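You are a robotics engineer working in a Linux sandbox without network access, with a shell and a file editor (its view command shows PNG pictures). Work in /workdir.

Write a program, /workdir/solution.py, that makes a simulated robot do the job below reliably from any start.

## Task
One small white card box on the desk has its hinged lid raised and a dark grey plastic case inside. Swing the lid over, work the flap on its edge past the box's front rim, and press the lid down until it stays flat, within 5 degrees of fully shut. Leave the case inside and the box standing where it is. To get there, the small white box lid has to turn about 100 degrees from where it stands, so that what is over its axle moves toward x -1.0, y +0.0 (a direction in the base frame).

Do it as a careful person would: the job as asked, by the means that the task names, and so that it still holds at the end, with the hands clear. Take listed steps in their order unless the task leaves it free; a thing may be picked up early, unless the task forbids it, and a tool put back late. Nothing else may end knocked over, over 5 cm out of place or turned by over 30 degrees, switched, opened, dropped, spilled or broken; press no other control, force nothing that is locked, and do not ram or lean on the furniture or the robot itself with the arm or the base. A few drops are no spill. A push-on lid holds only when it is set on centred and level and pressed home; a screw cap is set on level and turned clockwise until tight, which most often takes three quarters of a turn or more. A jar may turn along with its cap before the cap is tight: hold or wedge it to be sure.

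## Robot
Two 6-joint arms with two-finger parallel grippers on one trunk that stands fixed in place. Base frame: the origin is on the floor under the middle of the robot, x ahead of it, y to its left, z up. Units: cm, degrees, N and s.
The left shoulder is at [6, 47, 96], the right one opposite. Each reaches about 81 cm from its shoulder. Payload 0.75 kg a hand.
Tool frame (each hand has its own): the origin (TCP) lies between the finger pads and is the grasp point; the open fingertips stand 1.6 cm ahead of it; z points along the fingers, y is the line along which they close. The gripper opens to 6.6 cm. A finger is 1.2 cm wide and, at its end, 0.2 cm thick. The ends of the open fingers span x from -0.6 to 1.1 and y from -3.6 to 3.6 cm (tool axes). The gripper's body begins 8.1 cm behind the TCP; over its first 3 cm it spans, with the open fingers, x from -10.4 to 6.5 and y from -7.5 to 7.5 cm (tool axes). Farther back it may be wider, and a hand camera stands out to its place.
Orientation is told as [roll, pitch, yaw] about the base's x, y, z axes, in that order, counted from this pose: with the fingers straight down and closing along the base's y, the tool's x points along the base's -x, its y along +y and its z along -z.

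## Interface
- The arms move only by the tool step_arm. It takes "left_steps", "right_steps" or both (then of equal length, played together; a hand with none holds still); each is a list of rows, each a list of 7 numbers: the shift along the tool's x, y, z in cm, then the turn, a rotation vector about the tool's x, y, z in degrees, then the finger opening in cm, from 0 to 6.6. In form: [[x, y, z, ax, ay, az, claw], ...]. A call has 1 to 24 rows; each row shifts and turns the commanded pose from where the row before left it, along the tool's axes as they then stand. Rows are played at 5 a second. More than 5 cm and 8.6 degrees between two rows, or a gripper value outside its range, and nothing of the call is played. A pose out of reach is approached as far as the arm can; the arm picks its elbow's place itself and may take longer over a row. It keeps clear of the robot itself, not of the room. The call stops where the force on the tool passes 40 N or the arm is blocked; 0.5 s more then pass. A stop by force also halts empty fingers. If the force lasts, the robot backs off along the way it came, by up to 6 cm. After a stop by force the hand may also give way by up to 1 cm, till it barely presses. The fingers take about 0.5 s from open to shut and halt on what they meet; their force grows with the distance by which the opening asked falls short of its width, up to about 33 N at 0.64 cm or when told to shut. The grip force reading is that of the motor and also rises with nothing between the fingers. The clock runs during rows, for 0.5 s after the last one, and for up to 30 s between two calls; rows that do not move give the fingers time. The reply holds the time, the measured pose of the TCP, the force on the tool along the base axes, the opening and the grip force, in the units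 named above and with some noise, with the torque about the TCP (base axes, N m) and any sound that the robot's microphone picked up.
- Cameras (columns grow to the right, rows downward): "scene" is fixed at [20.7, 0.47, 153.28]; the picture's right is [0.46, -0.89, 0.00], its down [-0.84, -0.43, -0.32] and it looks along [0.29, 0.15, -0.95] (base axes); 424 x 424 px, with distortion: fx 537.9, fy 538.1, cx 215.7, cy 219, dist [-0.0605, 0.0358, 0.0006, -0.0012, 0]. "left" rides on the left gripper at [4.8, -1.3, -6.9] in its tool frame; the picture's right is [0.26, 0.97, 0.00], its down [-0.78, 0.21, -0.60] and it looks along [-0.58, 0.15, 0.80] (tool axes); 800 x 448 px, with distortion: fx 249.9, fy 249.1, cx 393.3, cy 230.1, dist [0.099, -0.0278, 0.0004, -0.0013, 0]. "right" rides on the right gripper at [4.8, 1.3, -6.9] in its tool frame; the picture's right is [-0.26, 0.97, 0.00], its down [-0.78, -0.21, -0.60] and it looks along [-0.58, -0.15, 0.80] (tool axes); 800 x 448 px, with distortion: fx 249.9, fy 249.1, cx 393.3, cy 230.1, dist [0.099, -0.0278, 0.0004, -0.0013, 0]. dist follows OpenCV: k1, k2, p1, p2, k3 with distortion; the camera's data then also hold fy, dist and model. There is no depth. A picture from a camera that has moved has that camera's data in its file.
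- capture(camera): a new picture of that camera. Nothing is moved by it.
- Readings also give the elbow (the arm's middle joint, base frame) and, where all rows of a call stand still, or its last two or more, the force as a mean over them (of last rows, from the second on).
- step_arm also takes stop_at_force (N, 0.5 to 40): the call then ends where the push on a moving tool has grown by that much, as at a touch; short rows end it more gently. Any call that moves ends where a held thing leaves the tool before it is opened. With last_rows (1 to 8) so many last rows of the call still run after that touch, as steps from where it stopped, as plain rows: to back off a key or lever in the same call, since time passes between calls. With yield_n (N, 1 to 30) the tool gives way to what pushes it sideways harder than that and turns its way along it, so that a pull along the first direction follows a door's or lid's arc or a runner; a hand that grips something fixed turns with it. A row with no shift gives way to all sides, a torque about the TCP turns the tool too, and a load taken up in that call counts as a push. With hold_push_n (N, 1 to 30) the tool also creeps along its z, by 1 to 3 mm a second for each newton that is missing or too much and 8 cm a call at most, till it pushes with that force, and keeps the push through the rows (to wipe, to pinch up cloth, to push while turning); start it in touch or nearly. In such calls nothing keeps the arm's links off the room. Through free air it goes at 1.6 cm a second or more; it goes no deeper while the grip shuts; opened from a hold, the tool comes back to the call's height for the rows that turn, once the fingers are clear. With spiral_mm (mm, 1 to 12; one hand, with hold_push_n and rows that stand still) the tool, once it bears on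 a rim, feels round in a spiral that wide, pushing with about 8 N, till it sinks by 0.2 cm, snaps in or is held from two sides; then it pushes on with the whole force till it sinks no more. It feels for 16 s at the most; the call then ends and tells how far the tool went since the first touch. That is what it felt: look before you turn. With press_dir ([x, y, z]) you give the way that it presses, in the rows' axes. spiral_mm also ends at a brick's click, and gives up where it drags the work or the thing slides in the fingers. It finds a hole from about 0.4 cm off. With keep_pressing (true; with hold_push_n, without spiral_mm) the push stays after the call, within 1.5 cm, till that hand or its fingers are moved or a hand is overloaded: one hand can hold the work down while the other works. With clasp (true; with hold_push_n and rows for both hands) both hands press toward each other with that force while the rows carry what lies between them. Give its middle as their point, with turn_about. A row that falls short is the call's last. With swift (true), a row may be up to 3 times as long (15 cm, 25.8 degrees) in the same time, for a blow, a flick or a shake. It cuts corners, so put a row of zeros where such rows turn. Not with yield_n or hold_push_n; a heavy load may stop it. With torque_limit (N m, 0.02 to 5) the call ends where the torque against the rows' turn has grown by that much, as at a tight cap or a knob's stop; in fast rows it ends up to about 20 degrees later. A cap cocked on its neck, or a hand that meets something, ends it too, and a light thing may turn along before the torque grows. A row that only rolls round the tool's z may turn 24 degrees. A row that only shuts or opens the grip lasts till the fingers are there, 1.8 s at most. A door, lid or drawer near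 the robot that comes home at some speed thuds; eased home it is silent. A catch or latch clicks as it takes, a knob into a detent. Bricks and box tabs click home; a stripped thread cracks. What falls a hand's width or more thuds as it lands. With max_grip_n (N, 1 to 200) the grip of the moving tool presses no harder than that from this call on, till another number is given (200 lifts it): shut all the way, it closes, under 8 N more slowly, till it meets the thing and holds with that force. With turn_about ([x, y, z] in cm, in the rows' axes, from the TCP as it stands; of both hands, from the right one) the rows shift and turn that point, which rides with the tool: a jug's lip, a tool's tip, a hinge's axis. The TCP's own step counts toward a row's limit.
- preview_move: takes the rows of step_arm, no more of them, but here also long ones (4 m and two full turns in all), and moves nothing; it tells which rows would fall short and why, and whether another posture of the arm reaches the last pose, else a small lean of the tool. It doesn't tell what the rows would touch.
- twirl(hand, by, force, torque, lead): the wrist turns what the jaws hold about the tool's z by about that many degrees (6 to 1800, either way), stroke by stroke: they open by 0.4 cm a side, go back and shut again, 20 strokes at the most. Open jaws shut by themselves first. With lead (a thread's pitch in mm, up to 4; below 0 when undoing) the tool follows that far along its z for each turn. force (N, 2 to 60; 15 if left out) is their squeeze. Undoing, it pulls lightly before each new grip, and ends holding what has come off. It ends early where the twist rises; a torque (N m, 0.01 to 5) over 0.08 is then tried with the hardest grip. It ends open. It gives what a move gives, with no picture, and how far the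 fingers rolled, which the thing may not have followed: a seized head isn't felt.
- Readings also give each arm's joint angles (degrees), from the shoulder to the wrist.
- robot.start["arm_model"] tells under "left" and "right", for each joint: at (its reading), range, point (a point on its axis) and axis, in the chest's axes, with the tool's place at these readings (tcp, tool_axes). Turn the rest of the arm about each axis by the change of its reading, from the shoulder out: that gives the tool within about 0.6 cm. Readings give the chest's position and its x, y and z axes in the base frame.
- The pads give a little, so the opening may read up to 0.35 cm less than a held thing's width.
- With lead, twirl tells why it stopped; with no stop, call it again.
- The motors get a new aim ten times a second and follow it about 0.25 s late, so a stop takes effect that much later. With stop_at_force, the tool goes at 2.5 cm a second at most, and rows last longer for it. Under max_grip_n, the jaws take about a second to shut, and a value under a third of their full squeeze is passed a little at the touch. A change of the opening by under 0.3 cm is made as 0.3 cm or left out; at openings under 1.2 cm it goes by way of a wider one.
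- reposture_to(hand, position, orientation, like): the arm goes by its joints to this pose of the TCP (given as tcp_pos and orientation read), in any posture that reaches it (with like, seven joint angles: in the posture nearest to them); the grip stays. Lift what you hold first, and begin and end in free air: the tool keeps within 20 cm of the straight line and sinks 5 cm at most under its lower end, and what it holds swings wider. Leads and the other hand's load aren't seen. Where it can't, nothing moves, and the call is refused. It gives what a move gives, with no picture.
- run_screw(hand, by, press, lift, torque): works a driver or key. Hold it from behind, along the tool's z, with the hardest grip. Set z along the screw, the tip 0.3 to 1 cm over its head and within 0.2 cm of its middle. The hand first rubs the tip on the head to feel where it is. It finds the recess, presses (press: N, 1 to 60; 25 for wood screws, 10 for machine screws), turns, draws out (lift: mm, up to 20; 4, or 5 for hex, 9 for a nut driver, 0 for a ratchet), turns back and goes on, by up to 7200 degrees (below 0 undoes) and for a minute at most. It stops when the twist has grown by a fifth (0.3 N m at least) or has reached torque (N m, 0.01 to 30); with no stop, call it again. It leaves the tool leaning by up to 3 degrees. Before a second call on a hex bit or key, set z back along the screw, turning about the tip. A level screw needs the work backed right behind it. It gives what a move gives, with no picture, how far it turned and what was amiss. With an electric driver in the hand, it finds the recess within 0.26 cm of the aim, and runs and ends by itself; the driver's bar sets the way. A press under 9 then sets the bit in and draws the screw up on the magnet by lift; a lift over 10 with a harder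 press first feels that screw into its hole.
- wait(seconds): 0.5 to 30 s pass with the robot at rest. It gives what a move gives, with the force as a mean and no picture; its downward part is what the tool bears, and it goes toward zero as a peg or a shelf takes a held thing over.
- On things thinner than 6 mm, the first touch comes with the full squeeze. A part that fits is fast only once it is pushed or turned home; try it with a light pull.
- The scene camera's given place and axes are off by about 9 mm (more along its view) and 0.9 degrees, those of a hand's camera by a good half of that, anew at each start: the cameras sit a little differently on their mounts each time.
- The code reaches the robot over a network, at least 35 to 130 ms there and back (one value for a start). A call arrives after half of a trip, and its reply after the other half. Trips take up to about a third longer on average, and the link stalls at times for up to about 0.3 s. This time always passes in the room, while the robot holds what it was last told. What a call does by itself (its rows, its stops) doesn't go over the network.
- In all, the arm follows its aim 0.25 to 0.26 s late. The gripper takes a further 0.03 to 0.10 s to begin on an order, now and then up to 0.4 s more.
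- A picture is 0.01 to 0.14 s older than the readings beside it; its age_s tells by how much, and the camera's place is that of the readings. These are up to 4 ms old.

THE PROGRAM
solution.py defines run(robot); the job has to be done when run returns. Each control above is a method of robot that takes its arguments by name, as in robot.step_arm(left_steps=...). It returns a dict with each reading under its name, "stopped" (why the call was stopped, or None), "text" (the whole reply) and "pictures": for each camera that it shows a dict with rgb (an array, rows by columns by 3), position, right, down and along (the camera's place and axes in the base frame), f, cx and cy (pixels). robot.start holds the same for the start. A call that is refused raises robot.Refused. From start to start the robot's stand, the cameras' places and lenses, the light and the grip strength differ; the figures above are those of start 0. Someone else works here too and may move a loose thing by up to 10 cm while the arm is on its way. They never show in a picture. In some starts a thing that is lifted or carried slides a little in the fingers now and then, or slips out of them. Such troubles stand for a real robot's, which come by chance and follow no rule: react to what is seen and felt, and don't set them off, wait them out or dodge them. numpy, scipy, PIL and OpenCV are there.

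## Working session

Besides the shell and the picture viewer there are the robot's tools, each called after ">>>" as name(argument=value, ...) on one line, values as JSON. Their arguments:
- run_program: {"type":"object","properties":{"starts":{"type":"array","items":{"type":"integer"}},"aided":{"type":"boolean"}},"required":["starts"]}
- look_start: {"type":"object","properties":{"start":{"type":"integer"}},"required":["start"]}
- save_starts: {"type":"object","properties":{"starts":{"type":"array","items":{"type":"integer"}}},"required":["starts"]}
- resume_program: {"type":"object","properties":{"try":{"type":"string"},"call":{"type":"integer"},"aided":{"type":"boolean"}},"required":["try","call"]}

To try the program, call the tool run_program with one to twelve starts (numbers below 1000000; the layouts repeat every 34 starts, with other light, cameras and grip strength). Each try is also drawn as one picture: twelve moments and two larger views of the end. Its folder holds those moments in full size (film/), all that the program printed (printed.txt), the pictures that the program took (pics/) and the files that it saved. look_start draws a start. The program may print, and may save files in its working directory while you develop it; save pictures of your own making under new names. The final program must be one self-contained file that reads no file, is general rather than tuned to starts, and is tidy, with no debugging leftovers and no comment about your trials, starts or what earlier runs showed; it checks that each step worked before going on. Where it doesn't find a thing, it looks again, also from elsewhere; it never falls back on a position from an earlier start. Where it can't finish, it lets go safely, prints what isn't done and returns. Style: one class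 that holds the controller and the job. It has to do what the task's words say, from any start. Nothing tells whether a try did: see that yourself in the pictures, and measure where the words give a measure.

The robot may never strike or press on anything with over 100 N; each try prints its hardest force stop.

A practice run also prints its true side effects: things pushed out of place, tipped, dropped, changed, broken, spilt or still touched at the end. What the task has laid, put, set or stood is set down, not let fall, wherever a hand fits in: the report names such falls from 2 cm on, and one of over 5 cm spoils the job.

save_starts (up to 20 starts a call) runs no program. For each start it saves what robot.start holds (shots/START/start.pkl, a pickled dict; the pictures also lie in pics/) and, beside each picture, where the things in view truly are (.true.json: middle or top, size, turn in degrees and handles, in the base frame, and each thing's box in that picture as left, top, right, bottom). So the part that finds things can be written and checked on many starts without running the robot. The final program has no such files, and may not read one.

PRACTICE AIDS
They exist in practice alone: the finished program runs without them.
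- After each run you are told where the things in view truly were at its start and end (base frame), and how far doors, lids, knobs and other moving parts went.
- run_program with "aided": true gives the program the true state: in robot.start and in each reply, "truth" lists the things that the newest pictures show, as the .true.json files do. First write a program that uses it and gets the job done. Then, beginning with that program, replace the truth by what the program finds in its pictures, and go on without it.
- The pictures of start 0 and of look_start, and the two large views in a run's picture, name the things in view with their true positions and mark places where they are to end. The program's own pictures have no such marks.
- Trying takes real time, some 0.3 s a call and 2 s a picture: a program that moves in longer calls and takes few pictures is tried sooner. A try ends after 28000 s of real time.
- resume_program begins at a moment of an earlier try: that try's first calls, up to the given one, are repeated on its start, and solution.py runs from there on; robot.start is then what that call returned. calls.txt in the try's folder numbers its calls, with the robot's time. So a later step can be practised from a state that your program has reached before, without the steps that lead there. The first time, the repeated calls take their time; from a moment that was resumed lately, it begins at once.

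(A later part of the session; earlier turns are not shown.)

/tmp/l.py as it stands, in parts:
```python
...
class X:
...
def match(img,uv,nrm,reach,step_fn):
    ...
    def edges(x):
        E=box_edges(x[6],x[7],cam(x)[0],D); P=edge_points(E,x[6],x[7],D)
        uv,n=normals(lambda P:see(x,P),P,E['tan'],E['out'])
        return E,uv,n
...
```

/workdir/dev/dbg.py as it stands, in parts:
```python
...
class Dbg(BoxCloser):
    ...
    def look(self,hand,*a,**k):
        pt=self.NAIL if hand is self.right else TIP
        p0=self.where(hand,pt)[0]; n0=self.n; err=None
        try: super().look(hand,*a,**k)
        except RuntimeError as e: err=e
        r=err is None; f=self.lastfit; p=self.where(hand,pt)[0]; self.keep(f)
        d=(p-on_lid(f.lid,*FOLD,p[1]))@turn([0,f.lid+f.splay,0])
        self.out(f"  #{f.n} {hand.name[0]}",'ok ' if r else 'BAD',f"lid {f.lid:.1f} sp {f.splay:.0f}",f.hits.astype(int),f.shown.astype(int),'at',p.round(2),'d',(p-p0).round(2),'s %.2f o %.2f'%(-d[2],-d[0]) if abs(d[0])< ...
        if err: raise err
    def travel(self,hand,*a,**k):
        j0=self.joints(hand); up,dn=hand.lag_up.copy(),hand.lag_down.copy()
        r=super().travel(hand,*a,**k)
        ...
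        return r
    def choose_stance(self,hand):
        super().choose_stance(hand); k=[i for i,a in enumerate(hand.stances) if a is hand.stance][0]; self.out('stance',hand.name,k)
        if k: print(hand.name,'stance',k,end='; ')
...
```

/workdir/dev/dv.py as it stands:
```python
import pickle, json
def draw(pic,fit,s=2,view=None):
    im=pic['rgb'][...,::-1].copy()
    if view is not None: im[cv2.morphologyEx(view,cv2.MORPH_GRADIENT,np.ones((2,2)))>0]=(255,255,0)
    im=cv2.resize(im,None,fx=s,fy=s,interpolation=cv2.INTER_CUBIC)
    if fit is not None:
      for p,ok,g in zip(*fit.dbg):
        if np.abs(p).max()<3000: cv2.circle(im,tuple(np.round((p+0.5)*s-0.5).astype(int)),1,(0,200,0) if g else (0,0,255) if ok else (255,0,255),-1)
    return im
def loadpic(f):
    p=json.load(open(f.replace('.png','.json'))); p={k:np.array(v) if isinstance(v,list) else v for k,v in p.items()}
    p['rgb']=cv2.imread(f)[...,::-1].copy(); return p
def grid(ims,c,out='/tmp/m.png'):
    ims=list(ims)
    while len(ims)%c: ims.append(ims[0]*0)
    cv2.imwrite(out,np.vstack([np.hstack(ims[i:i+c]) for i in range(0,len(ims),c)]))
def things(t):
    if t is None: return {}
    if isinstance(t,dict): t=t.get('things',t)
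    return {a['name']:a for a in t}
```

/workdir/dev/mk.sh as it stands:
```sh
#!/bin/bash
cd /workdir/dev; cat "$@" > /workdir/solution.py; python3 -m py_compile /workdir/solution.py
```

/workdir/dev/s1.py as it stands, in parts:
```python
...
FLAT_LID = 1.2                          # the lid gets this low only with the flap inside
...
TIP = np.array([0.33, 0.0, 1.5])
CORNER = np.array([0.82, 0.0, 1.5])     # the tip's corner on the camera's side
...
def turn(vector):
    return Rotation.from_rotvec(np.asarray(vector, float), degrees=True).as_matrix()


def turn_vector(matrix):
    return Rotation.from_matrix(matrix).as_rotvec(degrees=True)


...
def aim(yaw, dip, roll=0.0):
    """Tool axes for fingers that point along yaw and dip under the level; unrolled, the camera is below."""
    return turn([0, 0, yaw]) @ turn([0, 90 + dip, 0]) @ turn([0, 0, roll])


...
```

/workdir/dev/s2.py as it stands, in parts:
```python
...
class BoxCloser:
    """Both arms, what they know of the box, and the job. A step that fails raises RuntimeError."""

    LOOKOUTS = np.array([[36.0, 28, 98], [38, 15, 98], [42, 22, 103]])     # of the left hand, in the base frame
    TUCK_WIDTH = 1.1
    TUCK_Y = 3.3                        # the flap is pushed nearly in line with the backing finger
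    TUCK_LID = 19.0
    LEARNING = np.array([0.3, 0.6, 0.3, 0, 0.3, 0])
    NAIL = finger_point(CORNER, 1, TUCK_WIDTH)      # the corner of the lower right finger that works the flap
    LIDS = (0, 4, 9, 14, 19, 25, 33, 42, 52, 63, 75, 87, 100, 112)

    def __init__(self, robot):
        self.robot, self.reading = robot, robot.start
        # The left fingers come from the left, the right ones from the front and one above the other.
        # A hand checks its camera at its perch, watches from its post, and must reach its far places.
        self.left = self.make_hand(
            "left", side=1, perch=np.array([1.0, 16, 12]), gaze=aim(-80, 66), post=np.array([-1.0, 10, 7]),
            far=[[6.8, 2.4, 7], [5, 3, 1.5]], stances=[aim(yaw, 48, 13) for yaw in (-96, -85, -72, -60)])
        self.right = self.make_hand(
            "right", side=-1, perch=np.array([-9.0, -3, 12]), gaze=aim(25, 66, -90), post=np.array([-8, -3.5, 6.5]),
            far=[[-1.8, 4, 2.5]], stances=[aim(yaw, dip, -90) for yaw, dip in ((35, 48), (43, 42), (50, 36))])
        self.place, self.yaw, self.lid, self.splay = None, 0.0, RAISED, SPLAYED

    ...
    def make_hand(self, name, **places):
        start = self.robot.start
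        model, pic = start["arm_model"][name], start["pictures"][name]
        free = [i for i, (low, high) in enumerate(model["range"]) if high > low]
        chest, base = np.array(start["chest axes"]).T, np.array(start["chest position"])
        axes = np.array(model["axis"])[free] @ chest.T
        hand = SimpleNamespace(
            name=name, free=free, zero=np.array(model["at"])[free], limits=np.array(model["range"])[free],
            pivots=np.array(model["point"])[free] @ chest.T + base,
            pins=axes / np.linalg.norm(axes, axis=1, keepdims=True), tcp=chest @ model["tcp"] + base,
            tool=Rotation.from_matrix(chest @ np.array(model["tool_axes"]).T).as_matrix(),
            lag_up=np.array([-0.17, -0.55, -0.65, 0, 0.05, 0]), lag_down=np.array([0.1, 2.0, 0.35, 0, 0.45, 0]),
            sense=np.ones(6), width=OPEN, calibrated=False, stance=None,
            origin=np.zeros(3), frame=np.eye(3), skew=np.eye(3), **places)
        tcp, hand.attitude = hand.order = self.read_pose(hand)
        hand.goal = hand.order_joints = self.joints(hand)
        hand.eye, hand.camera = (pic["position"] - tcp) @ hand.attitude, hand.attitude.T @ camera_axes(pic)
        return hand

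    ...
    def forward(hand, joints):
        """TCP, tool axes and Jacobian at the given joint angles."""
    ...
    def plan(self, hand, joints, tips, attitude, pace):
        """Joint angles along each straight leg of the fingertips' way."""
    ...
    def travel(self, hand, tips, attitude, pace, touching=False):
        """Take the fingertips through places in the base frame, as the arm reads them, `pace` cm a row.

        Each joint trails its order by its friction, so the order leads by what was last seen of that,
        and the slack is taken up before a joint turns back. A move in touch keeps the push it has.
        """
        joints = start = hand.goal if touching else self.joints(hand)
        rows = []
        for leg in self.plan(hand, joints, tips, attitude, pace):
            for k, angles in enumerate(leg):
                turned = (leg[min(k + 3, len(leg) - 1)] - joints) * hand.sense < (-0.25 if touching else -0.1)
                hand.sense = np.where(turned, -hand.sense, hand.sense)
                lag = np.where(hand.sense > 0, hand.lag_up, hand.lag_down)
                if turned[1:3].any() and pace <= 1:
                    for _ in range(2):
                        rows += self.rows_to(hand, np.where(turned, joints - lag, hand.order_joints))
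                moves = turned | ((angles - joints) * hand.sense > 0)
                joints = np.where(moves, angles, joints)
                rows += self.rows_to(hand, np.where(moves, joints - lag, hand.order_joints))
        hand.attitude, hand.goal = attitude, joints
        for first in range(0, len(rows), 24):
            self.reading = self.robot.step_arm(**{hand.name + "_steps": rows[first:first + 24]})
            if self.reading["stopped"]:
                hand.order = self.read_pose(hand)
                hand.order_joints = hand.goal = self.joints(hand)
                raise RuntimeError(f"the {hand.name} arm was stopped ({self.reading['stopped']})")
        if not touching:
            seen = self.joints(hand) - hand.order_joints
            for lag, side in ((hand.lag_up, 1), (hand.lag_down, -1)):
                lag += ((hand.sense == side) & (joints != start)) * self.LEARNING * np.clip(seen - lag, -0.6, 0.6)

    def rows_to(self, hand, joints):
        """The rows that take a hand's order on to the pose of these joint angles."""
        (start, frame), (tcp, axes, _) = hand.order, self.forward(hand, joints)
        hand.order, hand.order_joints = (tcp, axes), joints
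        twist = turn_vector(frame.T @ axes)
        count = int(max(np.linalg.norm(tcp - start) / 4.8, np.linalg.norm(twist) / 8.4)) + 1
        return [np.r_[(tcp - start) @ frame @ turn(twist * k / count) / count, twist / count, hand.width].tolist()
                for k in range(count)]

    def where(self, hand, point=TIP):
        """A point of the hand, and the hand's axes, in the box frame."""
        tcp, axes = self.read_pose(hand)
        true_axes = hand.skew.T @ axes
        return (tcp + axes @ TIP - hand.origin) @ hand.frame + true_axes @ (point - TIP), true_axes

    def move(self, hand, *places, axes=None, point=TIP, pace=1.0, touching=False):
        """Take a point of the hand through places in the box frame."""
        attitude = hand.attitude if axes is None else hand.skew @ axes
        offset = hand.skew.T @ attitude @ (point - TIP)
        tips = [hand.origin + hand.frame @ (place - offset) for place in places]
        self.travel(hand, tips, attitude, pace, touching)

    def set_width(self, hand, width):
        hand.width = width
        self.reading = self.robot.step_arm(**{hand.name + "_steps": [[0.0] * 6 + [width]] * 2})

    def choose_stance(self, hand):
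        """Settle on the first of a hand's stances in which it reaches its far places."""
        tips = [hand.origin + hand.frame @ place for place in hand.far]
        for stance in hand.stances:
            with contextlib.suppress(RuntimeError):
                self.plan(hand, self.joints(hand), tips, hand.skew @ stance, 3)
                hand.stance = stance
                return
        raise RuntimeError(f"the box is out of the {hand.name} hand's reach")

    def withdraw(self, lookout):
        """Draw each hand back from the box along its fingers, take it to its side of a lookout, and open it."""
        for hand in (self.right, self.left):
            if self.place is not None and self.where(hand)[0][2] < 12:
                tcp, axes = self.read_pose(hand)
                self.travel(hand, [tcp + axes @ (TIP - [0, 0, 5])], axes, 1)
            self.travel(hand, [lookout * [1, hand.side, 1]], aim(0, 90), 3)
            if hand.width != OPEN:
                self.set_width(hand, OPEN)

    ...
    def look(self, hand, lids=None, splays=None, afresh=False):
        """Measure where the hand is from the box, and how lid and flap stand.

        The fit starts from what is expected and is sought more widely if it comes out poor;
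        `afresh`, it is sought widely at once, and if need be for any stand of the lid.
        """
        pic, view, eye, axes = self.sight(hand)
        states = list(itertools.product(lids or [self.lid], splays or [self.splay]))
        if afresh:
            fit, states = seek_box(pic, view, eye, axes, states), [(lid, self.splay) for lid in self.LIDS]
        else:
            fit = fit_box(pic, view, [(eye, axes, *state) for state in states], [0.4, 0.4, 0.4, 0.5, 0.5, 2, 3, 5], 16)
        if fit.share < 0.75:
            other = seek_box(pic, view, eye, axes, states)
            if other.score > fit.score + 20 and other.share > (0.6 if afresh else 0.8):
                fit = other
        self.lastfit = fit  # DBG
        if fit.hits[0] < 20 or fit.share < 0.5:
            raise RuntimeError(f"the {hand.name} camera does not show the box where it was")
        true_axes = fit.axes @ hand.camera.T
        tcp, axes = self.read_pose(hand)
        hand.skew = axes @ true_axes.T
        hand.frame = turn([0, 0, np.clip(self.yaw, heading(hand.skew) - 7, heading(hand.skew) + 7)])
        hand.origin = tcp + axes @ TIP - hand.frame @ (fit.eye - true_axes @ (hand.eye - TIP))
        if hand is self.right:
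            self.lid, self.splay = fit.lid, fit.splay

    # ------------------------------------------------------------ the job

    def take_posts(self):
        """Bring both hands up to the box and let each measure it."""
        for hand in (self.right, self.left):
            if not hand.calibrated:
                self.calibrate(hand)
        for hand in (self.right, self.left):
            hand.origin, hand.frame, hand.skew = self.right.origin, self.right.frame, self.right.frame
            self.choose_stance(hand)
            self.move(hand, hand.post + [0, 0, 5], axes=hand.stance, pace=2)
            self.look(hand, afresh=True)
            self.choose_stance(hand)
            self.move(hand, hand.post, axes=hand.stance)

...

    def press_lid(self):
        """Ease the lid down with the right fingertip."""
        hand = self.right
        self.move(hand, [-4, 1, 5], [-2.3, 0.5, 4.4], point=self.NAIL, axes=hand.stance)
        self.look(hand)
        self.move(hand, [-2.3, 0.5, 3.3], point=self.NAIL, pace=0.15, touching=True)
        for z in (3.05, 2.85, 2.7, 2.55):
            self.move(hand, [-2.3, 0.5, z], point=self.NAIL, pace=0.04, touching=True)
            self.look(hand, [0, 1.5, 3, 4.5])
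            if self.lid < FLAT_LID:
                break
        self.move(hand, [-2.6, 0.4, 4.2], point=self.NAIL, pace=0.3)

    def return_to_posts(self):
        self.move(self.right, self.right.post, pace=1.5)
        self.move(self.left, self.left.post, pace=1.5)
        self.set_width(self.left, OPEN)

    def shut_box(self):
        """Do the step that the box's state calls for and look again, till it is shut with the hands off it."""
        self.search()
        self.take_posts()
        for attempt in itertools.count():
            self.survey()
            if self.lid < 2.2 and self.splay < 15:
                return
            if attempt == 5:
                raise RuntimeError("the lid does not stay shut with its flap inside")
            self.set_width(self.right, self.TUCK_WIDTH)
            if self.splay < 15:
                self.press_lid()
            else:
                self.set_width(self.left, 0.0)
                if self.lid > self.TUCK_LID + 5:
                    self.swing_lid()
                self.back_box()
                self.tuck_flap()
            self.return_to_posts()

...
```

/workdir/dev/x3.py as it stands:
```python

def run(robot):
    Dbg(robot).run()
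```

```bash
cd /workdir; for d in runs/02[4-9]* runs/03[01]*; do [ -f $d/log.txt ] && { echo "## $d"; awk '/== press_lid/{p=1} /== return_to/{p=0} p' $d/log.txt | grep -v '==' | sed -e 's/\] \[[ 0-9]*\] at/] at/' -e 's/ s [-0-9.]* o [-0-9.]*//' -e 's/skew.*TRUE/TRUE/' -e 's/skew.*//' -e 's/  */ /g' -e 's/TRUE \[[^]]*\]//'| grep -v '3\.3\]' | cut -c1-120; }; done | head -230
```

```text
## runs/024_start12
t=80.6 r -> [-2.3 0.5 4.4] err [-0. -0.15 -0.12] 
 #67 r BAD lid 8.3 sp -3 [19 57 0] at [-2.3 0.35 4.28] d [0. 0. 0.]  -86.0 lid 5.9 splay -4.1
 #75 r ok lid 6.3 sp -3 [53 70 0] at [-1.39 0.24 4.77] d [ 0.91 -0.11 0.48]  -86.0 lid 5.9 splay -4.1
t=87.3 r -> [-2.3 0.5 3.05] err [-0.14 -0.16 0.04] ['heard: thud'] 
 #76 r ok lid 0.4 sp -3 [39 46 0] at [-2.72 0.42 2.91] d [-0.27 0.08 -0.18]  -86.0 lid -0.0 splay 0.2
t=89.5 r -> [-2.6 0.4 4.2] err [-0.07 -0.35 -0.45] 
## runs/024_start31
t=84.4 r -> [-2.3 0.5 4.4] err [0.06 0.02 0.08] 
 #67 r ok lid 4.5 sp -3 [35 52 0] at [-1.63 0.43 4.59] d [ 0.61 -0.09 0.11]  -87.0 lid 3.5 splay -2.8
t=89.8 r -> [-2.3 0.5 3.05] err [-0.12 0.06 -0.02] 
 #68 r ok lid 0.7 sp -3 [32 47 0] at [-2.6 0.49 2.96] d [-0.18 -0.07 -0.07]  -87.0 lid -0.0 splay 0.2
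t=92.1 r -> [-2.6 0.4 4.2] err [-0.16 -0.09 -0.53] 
## runs/024_start33
t=79.1 r -> [-2.3 0.5 4.4] err [-0.02 0.03 0.13] 
 #68 r ok lid 6.6 sp -3 [43 50 0] at [-2.31 0.17 4.09] d [ 0.01 -0.36 -0.44]  -86.0 lid 5.9 splay -4.1
t=83.4 r -> [-2.3 0.5 3.05] err [ 0.25 -0.16 0.11] 
 #69 r ok lid 2.8 sp -3 [34 60 0] at [-1.99 0.32 3.24] d [ 0.06 -0.03 0.08]  -86.0 lid 3.6 splay -2.9
t=86.3 r -> [-2.3 0.5 2.85] err [0.09 0.08 0.13] 
 #70 r ok lid 0.8 sp -3 [33 44 0] at [-2.14 0.58 3.01] d [0.06 0. 0.03]  -86.0 lid 0.7 splay -0.5
t=88.6 r -> [-2.6 0.4 4.2] err [-0.05 -0.19 -0.21] 
## runs/024_start44
t=87.6 r -> [-2.3 0.5 4.4] err [0.15 0.08 0.16] 
 #68 r ok lid 5.1 sp -3 [31 39 0] at [-2.14 0.45 4.36] d [ 0.02 -0.13 -0.19]  -91.0 lid 5.1 splay -3.7
t=91.7 r -> [-2.3 0.5 3.05] err [ 0.22 -0. 0.09] 
 #69 r ok lid 2.4 sp -3 [28 39 0] at [-2.09 0.52 3.16] d [-0.01 0.03 0.03]  -91.0 lid 2.3 splay -1.9
t=93.8 r -> [-2.3 0.5 2.85] err [0.23 0.01 0.04] 
 #70 r ok lid -0.0 sp -3 [27 38 0] at [-2.09 0.51 2.91] d [-0.02 -0. 0.01]  -91.0 lid -0.0 splay 0.2
t=95.9 r -> [-2.6 0.4 4.2] err [-0.12 -0.01 -0.09] 
## runs/024_start48
t=87.7 r -> [-2.3 0.5 4.4] err [-0.13 -0.07 -0.07] 
 #71 r ok lid 6.2 sp -3 [24 35 0] at [-2.2 -0.17 4.01] d [ 0.24 -0.6 -0.32]  -86.0 lid 6.2 splay -4.2
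t=92.0 r -> [-2.3 0.5 3.05] err [0.02 0.14 0.03] 
 #72 r ok lid 0.8 sp -3 [21 34 0] at [-2.24 0.51 3.08] d [ 0.04 -0.13 0. ]  -86.0 lid 2.0 splay -1.7
t=94.0 r -> [-2.6 0.4 4.2] err [ 0.04 0.03 -0.41] 
## runs/025_start14
t=80.5 r -> [-2.3 0.5 4.4] err [0.11 0.08 0.07] 
 #68 r ok lid 7.2 sp -3 [36 75 0] at [-2.05 0.3 4.14] d [ 0.14 -0.28 -0.33] 
t=84.4 r -> [-2.3 0.5 3.05] err [0.1 0.13 0.24] 
 #69 r ok lid 3.7 sp -3 [31 69 0] at [-2.22 0.66 3.29] d [-0.02 0.02 -0. ] 
t=86.2 r -> [-2.3 0.5 2.85] err [0.05 0.17 0.15] ['heard: thud'] 
 #70 r ok lid 1.1 sp -3 [32 47 0] at [-2.24 0.66 3.01] d [ 0.01 -0.01 0.01] 
t=88.3 r -> [-2.6 0.4 4.2] err [ 0. -0.1 -0.25] 
## runs/025_start15
t=80.5 r -> [-2.3 0.5 4.4] err [-0.08 0.01 -0.06] 
 #68 r ok lid 5.6 sp -3 [38 59 0] at [-1.72 0.37 4.45] d [ 0.67 -0.14 0.11] 
t=85.8 r -> [-2.3 0.5 3.05] err [-0.11 -0.16 -0.07] ['heard: thud'] 
 #69 r ok lid 0.7 sp -3 [38 49 0] at [-2.48 0.13 2.91] d [-0.06 -0.22 -0.07] 
t=88.0 r -> [-2.6 0.4 4.2] err [-0.19 -0.1 -0.36] 
## runs/025_start16
t=84.9 r -> [-2.3 0.5 4.4] err [-0.07 0.14 0.27] 
 #70 r ok lid 7.4 sp -3 [39 65 0] at [-1.82 -0.15 4.43] d [ 0.56 -0.79 -0.25] 
t=89.6 r -> [-2.3 0.5 3.05] err [0.06 0.14 0.1 ] 
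 #71 r ok lid 3.0 sp -3 [31 48 0] at [-2.15 0.69 3.21] d [0.08 0.06 0.06] 
t=91.8 r -> [-2.3 0.5 2.85] err [0.16 0.19 0.13] ['heard: thud'] 
 #72 r ok lid 0.9 sp -3 [31 48 0] at [-2.15 0.68 2.98] d [-0.01 -0.01 0. ] 
t=94.1 r -> [-2.6 0.4 4.2] err [ 0.06 -0.05 -0.08] 
## runs/025_start17
t=81.7 r -> [-2.3 0.5 4.4] err [-0.07 -0.15 -0.07] 
 #69 r ok lid 7.3 sp -3 [35 43 0] at [-2.18 0.48 4.19] d [ 0.19 0.12 -0.14] 
t=86.1 r -> [-2.3 0.5 3.05] err [-0.03 -0.42 -0.15] 
 #70 r ok lid 1.0 sp -3 [31 42 0] at [-2.35 0.09 2.91] d [-0.02 0.01 0.01] 
t=88.3 r -> [-2.6 0.4 4.2] err [-0.07 -0.05 -0.06] 
## runs/025_start18
t=84.7 r -> [-2.3 0.5 4.4] err [ 0.05 -0.06 0.07] 
 #70 r BAD lid 7.9 sp -3 [15 46 0] at [-2.25 0.44 4.47] d [0. 0. 0.] 
 #78 r ok lid 6.6 sp -3 [30 48 0] at [-1.22 0.25 5.03] d [ 1.04 -0.19 0.57] 
t=91.7 r -> [-2.3 0.5 3.05] err [-0.08 -0.04 0.2 ] 
 #79 r ok lid -0.3 sp -3 [30 41 0] at [-2.79 0.25 2.87] d [-0.41 -0.21 -0.38] 
t=93.9 r -> [-2.6 0.4 4.2] err [0.35 0.3 0.55] 
## runs/025_start19
t=77.2 r -> [-2.3 0.5 4.4] err [-0.05 -0.05 0.04] 
 #68 r ok lid 5.8 sp -3 [31 56 0] at [-1.7 0. 4.35] d [ 0.65 -0.45 -0.09] 
t=81.6 r -> [-2.3 0.5 3.05] err [-0.02 -0.01 0.03] 
 #69 r ok lid 0.7 sp -3 [26 41 0] at [-2.33 0.36 3.01] d [-0.02 -0.13 -0.07] 
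t=83.9 r -> [-2.6 0.4 4.2] err [-0.21 -0.27 -0.4 ] 
## runs/025_start20
t=78.9 r -> [-2.3 0.5 4.4] err [-0.05 0.01 0.07] 
 #68 r ok lid 4.8 sp -3 [37 66 0] at [-1.96 0.74 4.52] d [0.39 0.23 0.06] 
t=83.8 r -> [-2.3 0.5 3.05] err [-0.15 0.08 -0.05] ['heard: thud'] 
 #69 r ok lid 0.6 sp -3 [31 44 0] at [-2.47 0.45 2.94] d [-0.02 -0.12 -0.06] 
t=86.0 r -> [-2.6 0.4 4.2] err [-0.07 -0.08 -0.37] 
## runs/025_start21
t=82.9 r -> [-2.3 0.5 4.4] err [-0.09 0.07 0.08] 
 #69 r ok lid 5.7 sp -3 [52 86 0] at [-1.95 0.46 4.52] d [ 0.44 -0.11 0.05] 
t=87.7 r -> [-2.3 0.5 3.05] err [0.1 0.05 0.19] 
 #70 r ok lid 3.3 sp -3 [44 74 0] at [-2.22 0.56 3.24] d [-0.02 0.01 -0.01] 
t=89.5 r -> [-2.3 0.5 2.85] err [0.05 0.07 0.2 ] 
 #71 r ok lid 1.7 sp -3 [44 50 0] at [-2.24 0.55 3.06] d [ 0.01 -0.02 0.01] 
t=91.3 r -> [-2.3 0.5 2.7] err [0.06 0.07 0.24] 
 #72 r ok lid 0.8 sp -3 [43 50 0] at [-2.26 0.55 2.95] d [-0.02 -0.03 0.01] 
t=93.4 r -> [-2.6 0.4 4.2] err [-0.07 -0.15 -0.32] 
## runs/025_start22
t=82.8 r -> [-2.3 0.5 4.4] err [-0.03 0.07 0.03] 
 #69 r ok lid 4.9 sp -3 [40 69 0] at [-2.22 0.37 4.12] d [ 0.1 -0.21 -0.3 ] 
t=87.1 r -> [-2.3 0.5 3.05] err [ 0.2 -0.1 -0.01] 
 #70 r ok lid 2.2 sp -3 [34 48 0] at [-2.02 0.4 3.09] d [0.08 0. 0.06] 
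t=90.1 r -> [-2.3 0.5 2.85] err [-0.13 0.23 0.11] 
 #71 r ok lid 0.7 sp -3 [33 47 0] at [-2.39 0.7 2.95] d [ 0.04 -0.03 -0.01] 
t=92.3 r -> [-2.6 0.4 4.2] err [-0.25 0.01 -0.38] 
## runs/025_start23
t=82.5 r -> [-2.3 0.5 4.4] err [-0. 0.04 0.29] 
 #68 r ok lid 6.0 sp -3 [48 59 0] at [-2.23 0.2 4.37] d [ 0.08 -0.34 -0.32] 
t=86.5 r -> [-2.3 0.5 3.05] err [-0.08 0.14 -0. ] 
 #69 r ok lid 1.4 sp -3 [36 48 0] at [-2.42 0.61 3.08] d [-0.04 -0.03 0.04] 
t=88.7 r -> [-2.3 0.5 2.85] err [-0.12 0.16 0.1 ] 
 #70 r ok lid 0.6 sp -3 [35 47 0] at [-2.4 0.67 2.97] d [0.02 0.02 0.01] 
t=90.9 r -> [-2.6 0.4 4.2] err [-0.17 -0.18 -0.43] 
## runs/026_start16
t=82.3 r -> [-2.3 0.5 4.4] err [ 0.22 -0.21 0.01] 
 #67 r ok lid 7.8 sp -3 [37 74 0] at [-1.94 0.16 4.15] d [ 0.15 -0.13 -0.26]  -88.0 lid 7.1 splay -4.6
t=86.8 r -> [-2.3 0.5 3.05] err [ 0.55 -0.21 0.29] 
 #68 r ok lid 4.2 sp -3 [32 69 0] at [-1.76 0.29 3.36] d [-0.01 -0.01 0.02]  -88.0 lid 3.3 splay -2.6
t=89.5 r -> [-2.3 0.5 2.85] err [ 0.56 -0.19 0.35] 
 #69 r ok lid 3.1 sp -3 [31 49 0] at [-1.74 0.29 3.21] d [-0. -0.02 0.01]  -88.0 lid 2.4 splay -2.0
t=92.0 r -> [-2.3 0.5 2.7] err [ 0.54 -0.21 0.26] ['heard: thud'] 
 #70 r ok lid 0.7 sp -3 [31 50 0] at [-1.78 0.24 2.95] d [-0.03 -0.05 -0. ]  -88.0 lid -0.0 splay 0.2
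t=94.2 r -> [-2.6 0.4 4.2] err [ 0.06 0.03 -0.49] 
## runs/026_start18
t=89.0 r -> [-2.3 0.5 4.4] err [-0.13 0.01 -0.07] 
 #72 r ok lid 7.4 sp -3 [28 44 0] at [-2.34 1.05 4.34] d [0.1 0.54 0.01]  -92.0 lid 6.3 splay -4.3
t=94.1 r -> [-2.3 0.5 3.05] err [-0.08 -0.27 -0.04] 
 #73 r ok lid 0.9 sp -3 [28 43 0] at [-2.42 0.18 2.96] d [-0.04 -0.05 -0.05]  -91.0 lid -0.0 splay 0.2
t=96.4 r -> [-2.6 0.4 4.2] err [-0.23 -0.36 -0.6 ] 
## runs/026_start19
t=79.3 r -> [-2.3 0.5 4.4] err [-0.03 0.08 -0.06] 
 #68 r ok lid 5.7 sp -3 [31 60 0] at [-1.79 0.68 4.53] d [0.54 0.1 0.19]  -86.0 lid 5.0 splay -3.7
t=84.4 r -> [-2.3 0.5 3.05] err [ 0.08 -0.11 0.1 ] 
 #69 r ok lid 0.6 sp -3 [26 41 0] at [-2.34 0.13 2.93] d [-0.12 -0.26 -0.22]  -86.0 lid -0.0 splay 0.2
t=86.5 r -> [-2.6 0.4 4.2] err [ 0.02 -0.21 -0.42] 
## runs/026_start23
t=82.1 r -> [-2.3 0.5 4.4] err [ 0.09 -0.14 0.07] 
 #67 r ok lid 4.9 sp -3 [48 79 0] at [-2.07 -0.17 4.09] d [ 0.14 -0.53 -0.38]  -87.0 lid 4.7 splay -3.5
t=86.3 r -> [-2.3 0.5 3.05] err [-0.01 0.16 0.17] 
 #68 r ok lid 3.3 sp -3 [36 50 0] at [-2.28 0.69 3.28] d [0.03 0.03 0.05]  -87.0 lid 2.5 splay -2.2
t=88.5 r -> [-2.3 0.5 2.85] err [0.07 0.21 0.15] 
 #69 r ok lid 0.8 sp -3 [33 47 0] at [-2.25 0.74 3.01] d [-0.02 0.03 0.01]  -87.0 lid 0.2 splay -0.0
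t=91.0 r -> [-2.6 0.4 4.2] err [-0.26 -0.17 -0.42] 
## runs/026_start48
t=85.4 r -> [-2.3 0.5 4.4] err [-0. 0.06 0.05] 
 #68 r ok lid 6.1 sp -3 [24 37 0] at [-2.29 0.43 4.07] d [ 0.01 -0.13 -0.38]  -90.0 lid 5.9 splay -4.1
t=89.2 r -> [-2.3 0.5 3.05] err [0.14 0.03 0.04] 
 #69 r ok lid 1.2 sp -3 [21 34 0] at [-2.16 0.51 3.11] d [-0. -0.02 0.02]  -90.0 lid 1.6 splay -1.3
t=91.3 r -> [-2.6 0.4 4.2] err [ 0.03 -0.15 -0.26] 
## runs/027_start34
## runs/027_start35
t=221.1 r -> [-2.3 0.5 4.4] err [-0.08 -0.29 -0.1 ] 
 #188 r ok lid 5.6 sp -3 [28 62 0] at [-2.07 0.4 4.35] d [0.31 0.19 0.05]  -85.0 lid 4.8 splay -3.6
t=226.1 r -> [-2.3 0.5 3.05] err [ 0.17 -0.44 -0.03] ['heard: thud'] 
 #189 r ok lid 0.6 sp -3 [32 44 0] at [-2.22 -0.1 2.96] d [-0.09 -0.16 -0.06]  -85.0 lid -0.0 splay 0.2
t=228.2 r -> [-2.6 0.4 4.2] err [ 0.05 -0.4 -0.44] 
## runs/027_start36
t=233.9 r -> [-2.3 0.5 4.4] err [-0.06 -0.09 0.04] 
 #181 r ok lid 3.2 sp -3 [37 62 0] at [-2.32 0.54 4.32] d [ 0.03 0.13 -0.11]  -88.0 lid 3.0 splay -2.4
t=238.4 r -> [-2.3 0.5 3.05] err [0.24 0.11 0.16] 
 #182 r ok lid 2.8 sp -3 [33 63 0] at [-2.07 0.63 3.23] d [-0.01 0.02 0.02]  -88.0 lid 2.4 splay -2.0
t=240.3 r -> [-2.3 0.5 2.85] err [0.29 0.17 0.3 ] 
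 #183 r ok lid 2.0 sp -3 [33 45 0] at [-2.02 0.65 3.15] d [-0.01 -0.01 0. ]  -88.0 lid 1.5 splay -1.2
t=242.0 r -> [-2.3 0.5 2.7] err [0.21 0.1 0.27] ['heard: thud'] 
 #184 r ok lid 0.3 sp -3 [33 45 0] at [-2.08 0.56 2.95] d [ 0.01 -0.04 -0.02]  -88.0 lid 0.1 splay 0.0
t=244.2 r -> [-2.6 0.4 4.2] err [-0.18 -0.23 -0.67] 
## runs/028_start71
## runs/028_start77
t=93.4 r -> [-2.3 0.5 4.4] err [-0. 0.02 0.17] 
 #83 r ok lid 5.3 sp -3 [46 74 0] at [-2.14 0.18 4.39] d [ 0.16 -0.34 -0.18]  -86.0 lid 5.2 splay -3.8
t=97.6 r -> [-2.3 0.5 3.05] err [0.05 0.07 0.24] 
 #84 r ok lid 4.0 sp -3 [38 68 0] at [-2.19 0.55 3.32] d [ 0.07 -0.02 0.03]  -86.0 lid 3.7 splay -2.9
t=99.7 r -> [-2.3 0.5 2.85] err [0.08 0.15 0.31] 
 #85 r ok lid 2.9 sp -3 [37 57 0] at [-2.24 0.65 3.2 ] d [-0.02 0.01 0.03]  -86.0 lid 2.4 splay -1.9
t=101.6 r -> [-2.3 0.5 2.7] err [-0.01 0.18 0.28] ['heard: thud'] 
 #86 r ok lid 0.8 sp -3 [36 47 0] at [-2.29 0.63 2.98] d [ 0.02 -0.05 0. ]  -86.0 lid 0.2 splay -0.0
t=103.8 r -> [-2.6 0.4 4.2] err [-0.12 -0.18 -0.24] 
## runs/028_start82
t=85.0 r -> [-2.3 0.5 4.4] err [-0.01 -0.06 0.05] 
 #67 r ok lid 5.7 sp -3 [25 59 0] at [-2.13 -0.04 4.16] d [ 0.18 -0.47 -0.29]  -88.0 lid 5.9 splay -4.1
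t=89.3 r -> [-2.3 0.5 3.05] err [0.08 0.29 0.19] 
 #68 r ok lid 2.8 sp -3 [23 52 0] at [-2.17 0.82 3.23] d [ 0.05 0.03 -0. ]  -88.0 lid 2.5 splay -2.0
t=91.4 r -> [-2.3 0.5 2.85] err [0.19 0.43 0.32] 
 #69 r ok lid 2.5 sp -3 [23 38 0] at [-2.08 0.93 3.18] d [0.03 0. 0.01]  -88.0 lid 1.9 splay -1.6
t=93.5 r -> [-2.3 0.5 2.7] err [0.18 0.39 0.22] ['heard: thud'] 
 #70 r ok lid 0.6 sp -3 [22 39 0] at [-2.13 0.89 2.95] d [-0.01 0.01 0.02]  -88.0 lid -0.0 splay 0.2
t=95.8 r -> [-2.6 0.4 4.2] err [-0.08 -0.2 -0.34] 
## runs/028_start89
t=87.1 r -> [-2.3 0.5 4.4] err [-0.01 -0.09 -0.07] 
 #71 r ok lid 7.4 sp -3 [34 66 0] at [-1.82 0.24 4.27] d [ 0.48 -0.17 -0.06]  -84.0 lid 6.4 splay -4.3
t=91.7 r -> [-2.3 0.5 3.05] err [0.19 0.18 0.28] 
 #72 r ok lid 4.2 sp -3 [35 73 0] at [-2.13 0.55 3.31] d [-0.01 -0.14 -0.01]  -84.0 lid 3.2 splay -2.6
t=93.8 r -> [-2.3 0.5 2.85] err [ 0.09 -0.07 0.1 ] 
 #73 r ok lid 0.5 sp -3 [34 48 0] at [-2.24 0.36 2.95] d [-0.03 -0.08 -0.01]  -84.0 lid -0.0 splay 0.2
t=96.1 r -> [-2.6 0.4 4.2] err [-0.13 -0.17 -0.33] 
## runs/029_start33
t=80.0 r -> [-2.3 0.5 4.4] err [0.08 0.19 0.08] 
 #68 r ok lid 5.2 sp -3 [39 47 0] at [-2.36 0.5 4.12] d [-0.14 -0.19 -0.36]  -88.0 lid 5.4 splay -3.9
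t=83.9 r -> [-2.3 0.5 3.05] err [0.12 0.13 0.14] 
 #69 r ok lid 2.4 sp -3 [34 60 0] at [-2.12 0.52 3.22] d [ 0.07 -0.11 0.03]  -88.0 lid 3.7 splay -2.9
t=86.1 r -> [-2.3 0.5 2.85] err [0.26 0.11 0.14] 
 #70 r ok lid 1.1 sp -3 [33 43 0] at [-2.03 0.66 3. ] d [0.01 0.04 0.01]  -88.0 lid 1.7 splay -1.4
t=88.3 r -> [-2.6 0.4 4.2] err [-0.06 -0.05 -0.18] 
## runs/029_start40
t=76.5 r -> [-2.3 0.5 4.4] err [ 0.03 0.08 -0.01] 
 #68 r ok lid 3.3 sp -3 [25 58 0] at [-2.36 0.23 3.95] d [-0.09 -0.35 -0.43]  -88.0 lid 3.9 splay -3.0
t=80.9 r -> [-2.3 0.5 3.05] err [0.24 0.21 0.33] 
 #69 r ok lid 3.7 sp -3 [24 57 0] at [-2.05 0.7 3.38] d [ 0. -0.01 -0.01]  -88.0 lid 3.9 splay -3.0
t=83.0 r -> [-2.3 0.5 2.85] err [0.29 0.17 0.37] 
 #70 r ok lid 2.6 sp -3 [24 54 0] at [-2.03 0.69 3.23] d [-0.01 0.02 0.02]  -88.0 lid 2.6 splay -2.1
t=85.0 r -> [-2.3 0.5 2.7] err [0.25 0.17 0.33] 
 #71 r ok lid 0.9 sp -3 [23 41 0] at [-2.05 0.71 3.04] d [0. 0.04 0.01]  -88.0 lid 0.7 splay -0.5
t=87.2 r -> [-2.6 0.4 4.2] err [-0.06 -0.28 -0.68] 
## runs/029_start71
t=151.2 r -> [-2.3 0.5 4.4] err [0.19 0.1 0.15] 
 #167 r ok lid 4.0 sp -3 [28 38 0] at [-2.26 0.6 4.47] d [-0.15 -0. -0.08]  -87.0 lid 4.7 splay -3.5
t=155.4 r -> [-2.3 0.5 3.05] err [0.16 0.06 0.12] 
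 #168 r ok lid 3.4 sp -3 [25 37 0] at [-2.12 0.54 3.18] d [ 0.01 -0.02 0.01]  -87.0 lid 3.4 splay -2.7
t=157.5 r -> [-2.3 0.5 2.85] err [ 0.2 0.07 -0.01] ['heard: thud'] 
 #169 r ok lid 1.9 sp -3 [24 28 0] at [-2.08 0.64 2.82] d [ 0.01 0.07 -0.02]  -87.0 lid -0.0 splay nan
t=159.1 r -> [-2.3 0.5 2.7] err [0.3 0.27 0.15] 
 #170 r ok lid 0.3 sp -3 [24 35 0] at [-2.01 0.71 2.87] d [-0.02 -0.06 0.02]  -87.0 lid -0.0 splay nan
t=161.3 r -> [-2.6 0.4 4.2] err [ 0.01 -0.2 -0.84] 
## runs/030_start71
t=128.9 r -> [-2.3 0.5 4.4] err [-0.15 0.07 0.09] 
 #127 r ok lid 5.8 sp -3 [30 39 0] at [-2.39 0.28 4.15] d [ 0.06 -0.3 -0.34]  -87.0 lid 6.4 splay -4.3
t=133.5 r -> [-2.3 0.5 3.05] err [ 0.3 -0.04 0.06] 
 #128 r ok lid 2.3 sp -3 [27 37 0] at [-1.99 0.4 3.16] d [ 0.01 -0.06 0.05]  -87.0 lid 2.8 splay -2.3
t=136.6 r -> [-2.3 0.5 2.85] err [0.08 0.21 0.01] 
 #129 r ok lid -0.2 sp -3 [26 36 0] at [-2.14 0.73 2.86] d [ 0.09 0.01 -0. ]  -87.0 lid -0.0 splay 0.2
t=138.8 r -> [-2.6 0.4 4.2] err [-0.06 -0. -0.38] 
## runs/031_start34
t=195.6 r -> [-2.3 0.5 4.4] err [-0.1 0.1 -0.1] 
 #165 r ok lid 3.2 sp -3 [31 39 0] at [-2. 0.49 4.11] d [ 0.4 -0.11 -0.19]  -87.0 lid 1.4 splay -1.2
t=200.7 r -> [-2.3 0.5 3.05] err [0.07 0.53 0.46] 
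```

```bash
cd /workdir; python3 - <<'P'
import re,glob,numpy as np,collections
D=collections.defaultdict(list)
for f in sorted(glob.glob('/workdir/runs/02[6-9]*/log.txt')+glob.glob('/workdir/runs/03*/log.txt')):
    stage=''
    for l in open(f):
        if l.startswith('=='): stage=l.split()[1]
        m=re.match(r'\s+#(\d+) (\w) ok  lid (\S+) sp.*TRUE.* lid (\S+) splay',l)
        if m and m.group(4)!='None' and float(m.group(4))<9 and stage in('survey','press_lid'):
            t=float(m.group(4)); D[stage,m.group(2),t>1].append(float(m.group(3))-t)
for k,v in sorted(D.items()): v=np.array(v); print(k,len(v),'mean %.2f sd %.2f min %.1f max %.1f'%(v.mean(),v.std(),v.min(),v.max()))
P
```

```text
('press_lid', 'r', False) 19 mean 0.81 sd 0.68 min -0.2 max 2.5
('press_lid', 'r', True) 38 mean 0.37 sd 0.72 min -1.3 max 1.8
('survey', 'l', False) 19 mean 0.25 sd 0.20 min -0.2 max 0.7
('survey', 'l', True) 20 mean 0.08 sd 0.27 min -0.4 max 0.6
('survey', 'r', False) 27 mean -0.13 sd 0.52 min -1.4 max 0.5
('survey', 'r', True) 27 mean 0.73 sd 0.34 min -0.3 max 1.7
```

```bash
cd /workdir/dev; cp s2.py s2_h.py; python3 - <<'P'
s=open('s2.py').read()
def rep(a,b):
    global s
    assert s.count(a)==1,(s.count(a),a)
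    s=s.replace(a,b)
rep('''            far=[[-1.8, 4, 2.5]], stances=[aim(yaw, dip, -90) for yaw, dip in ((35, 48), (43, 42), (50, 36))])
''','''            far=[[-2, 4, 2.9]], stances=[aim(yaw, dip, -90) for yaw, dip in (
                (35, 48), (36, 44), (29, 46), (40, 42), (44, 39), (50, 36), (58, 38), (66, 40))])
''')
rep('''            name=name, free=free, zero=np.array(model["at"])[free], limits=np.array(model["range"])[free],
''','''            name=name, free=free, zero=np.array(model["at"])[free], limits=np.array(model["range"])[free] + [1, -1],
''')
a=s.index('        joints = start = hand.goal if touching'); b=s.index('    def where(')
s=s[:a]+'''        joints = start = hand.goal if touching else self.joints(hand)
        orders = [hand.order_joints]
        for leg in self.plan(hand, joints, tips, attitude, pace):
            for k, angles in enumerate(leg):
                turned = (leg[min(k + 3, len(leg) - 1)] - joints) * hand.sense < (-0.25 if touching else -0.1)
                hand.sense = np.where(turned, -hand.sense, hand.sense)
                if turned[1:3].any() and pace <= 1:
                    orders += [np.where(turned, joints - self.lag(hand), orders[-1])] * 2
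                moves = turned | ((angles - joints) * hand.sense > 0)
                joints = np.where(moves, angles, joints)
                orders.append(np.where(moves, joints - self.lag(hand), orders[-1]))
        hand.attitude, hand.goal = attitude, joints
        self.play(hand, orders[1:])
        if not touching:
            seen = self.joints(hand) - hand.order_joints
            for lag, side in ((hand.lag_up, 1), (hand.lag_down, -1)):
                lag += ((hand.sense == side) & (joints != start)) * self.LEARNING * np.clip(seen - lag, -0.6, 0.6)

    @staticmethod
    def lag(hand):
        return np.where(hand.sense > 0, hand.lag_up, hand.lag_down)

    def play(self, hand, orders):
        """Take a hand's order through these joint angles.

        The robot takes an order back to where the arm is at a stop, and to what the arm can do
        at a pose out of reach; the record of the order follows suit.
        """
        rows = []
        for number, order in enumerate(orders, 1):
            start, frame = hand.order
            tcp, axes = self.note_order(hand, order)
            twist = turn_vector(frame.T @ axes)
            count = int(max(np.linalg.norm(tcp - start) / 4.8, np.linalg.norm(twist) / 8.4)) + 1
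            rows += [[*(tcp - start) @ frame @ turn(twist * k / count) / count, *twist / count, hand.width]
                     for k in range(count)]
            if len(rows) > 20 or number == len(orders):
                self.reading, rows = self.robot.step_arm(**{hand.name + "_steps": np.array(rows).tolist()}), []
                if self.reading["stopped"]:
                    self.note_order(hand, self.joints(hand))
                    raise RuntimeError(f"the {hand.name} arm was stopped ({self.reading['stopped']})")
                if f"{hand.name} hand out of reach" in self.reading["text"]:
                    self.note_order(hand, self.joints(hand) - self.lag(hand))
                    print('SHORT', hand.name, self.reading['t'], end='; ')  # DBG

    def note_order(self, hand, joints):
        hand.order, hand.order_joints = self.forward(hand, joints)[:2], joints
        return hand.order

'''+s[b:]
a=s.index('    def choose_stance('); b=s.index('    def withdraw(')
s=s[:a]+'''    def choose_stance(self, hand, *places):
        """Settle on the first stance in which a hand reaches these places with its wrist bent enough to steer."""
        tips, options = [hand.origin + hand.frame @ place for place in places], []
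        for stance in hand.stances:
            with contextlib.suppress(RuntimeError):
                way = np.vstack(self.plan(hand, self.joints(hand), tips, hand.skew @ stance, 3))
                options.append((min(np.abs(way[:, 4]).min(), self.WRIST_BEND), stance))
        if not options:
            raise RuntimeError(f"the box is out of the {hand.name} hand's reach")
        hand.stance = max(options, key=lambda option: option[0])[1]

'''+s[b:]
rep('''    LEARNING = np''','''    WRIST_BEND = 10.0
    LEARNING = np''')
rep('''            self.choose_stance(hand)
            self.move(hand, hand.post + [0, 0, 5], axes=hand.stance, pace=2)
            self.look(hand, afresh=True)
            self.choose_stance(hand)
''','''            self.choose_stance(hand, hand.post + [0, 0, 5])
            self.move(hand, hand.post + [0, 0, 5], axes=hand.stance, pace=2)
            self.look(hand, afresh=True)
            self.choose_stance(hand, hand.post, *hand.far)
''')
rep('''            self.lid, self.splay = fit.lid, fit.splay
''','''            self.lid, self.splay = fit.lid, fit.splay
        return fit
''')
a=s.index('    def press_lid('); b=s.index('    def return_to_posts(')
s=s[:a]+'''    def press_lid(self):
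        """Ease the lid down with the left fingertips, well in from its edges."""
        hand, spot = self.left, [-1.7, 2.2]
        self.move(hand, [-1.5, 4.5, 5.5], [*spot, 4.4], point=CORNER, axes=hand.stance)
        self.look(hand)
        for z in (3.5, 3.1, 2.85, 2.7, 2.55, 2.4, 2.25):
            self.move(hand, [*spot, z], point=CORNER, pace=0.06, touching=True)
            self.lid = self.look(hand, [0, 1.5, 3, 4.5, 6]).lid
            if self.lid < FLAT_LID:
                break
        self.move(hand, [*spot, 5], point=CORNER, pace=0.5)

'''+s[b:]
rep('''            self.set_width(self.right, self.TUCK_WIDTH)
            if self.splay < 15:
                self.press_lid()
            else:
                self.set_width(self.left, 0.0)
''','''            self.set_width(self.left, 0.0)
            if self.splay < 15:
                self.press_lid()
            else:
                self.set_width(self.right, self.TUCK_WIDTH)
''')
open('s2.py','w').write(s)
d=open('dbg.py').read()
d=d.replace("def choose_stance(self,hand):\n        super().choose_stance(hand);","def choose_stance(self,hand,*a):\n        super().choose_stance(hand,*a);")
d=d.replace("        if err: raise err\n","        if err: raise err\n        return f\n").replace("pt=self.NAIL if hand is self.right else TIP","pt=self.NAIL if hand is self.right else CORNER")
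open('dbg.py','w').write(d)
P
grep -n "hand.goal" s2.py; ./mk.sh s1.py s2.py dv.py dbg.py x3.py
```

```text
46:        hand.goal = hand.order_joints = self.joints(hand)
105:        joints = start = hand.goal if touching else self.joints(hand)
116:        hand.attitude, hand.goal = attitude, joints
```

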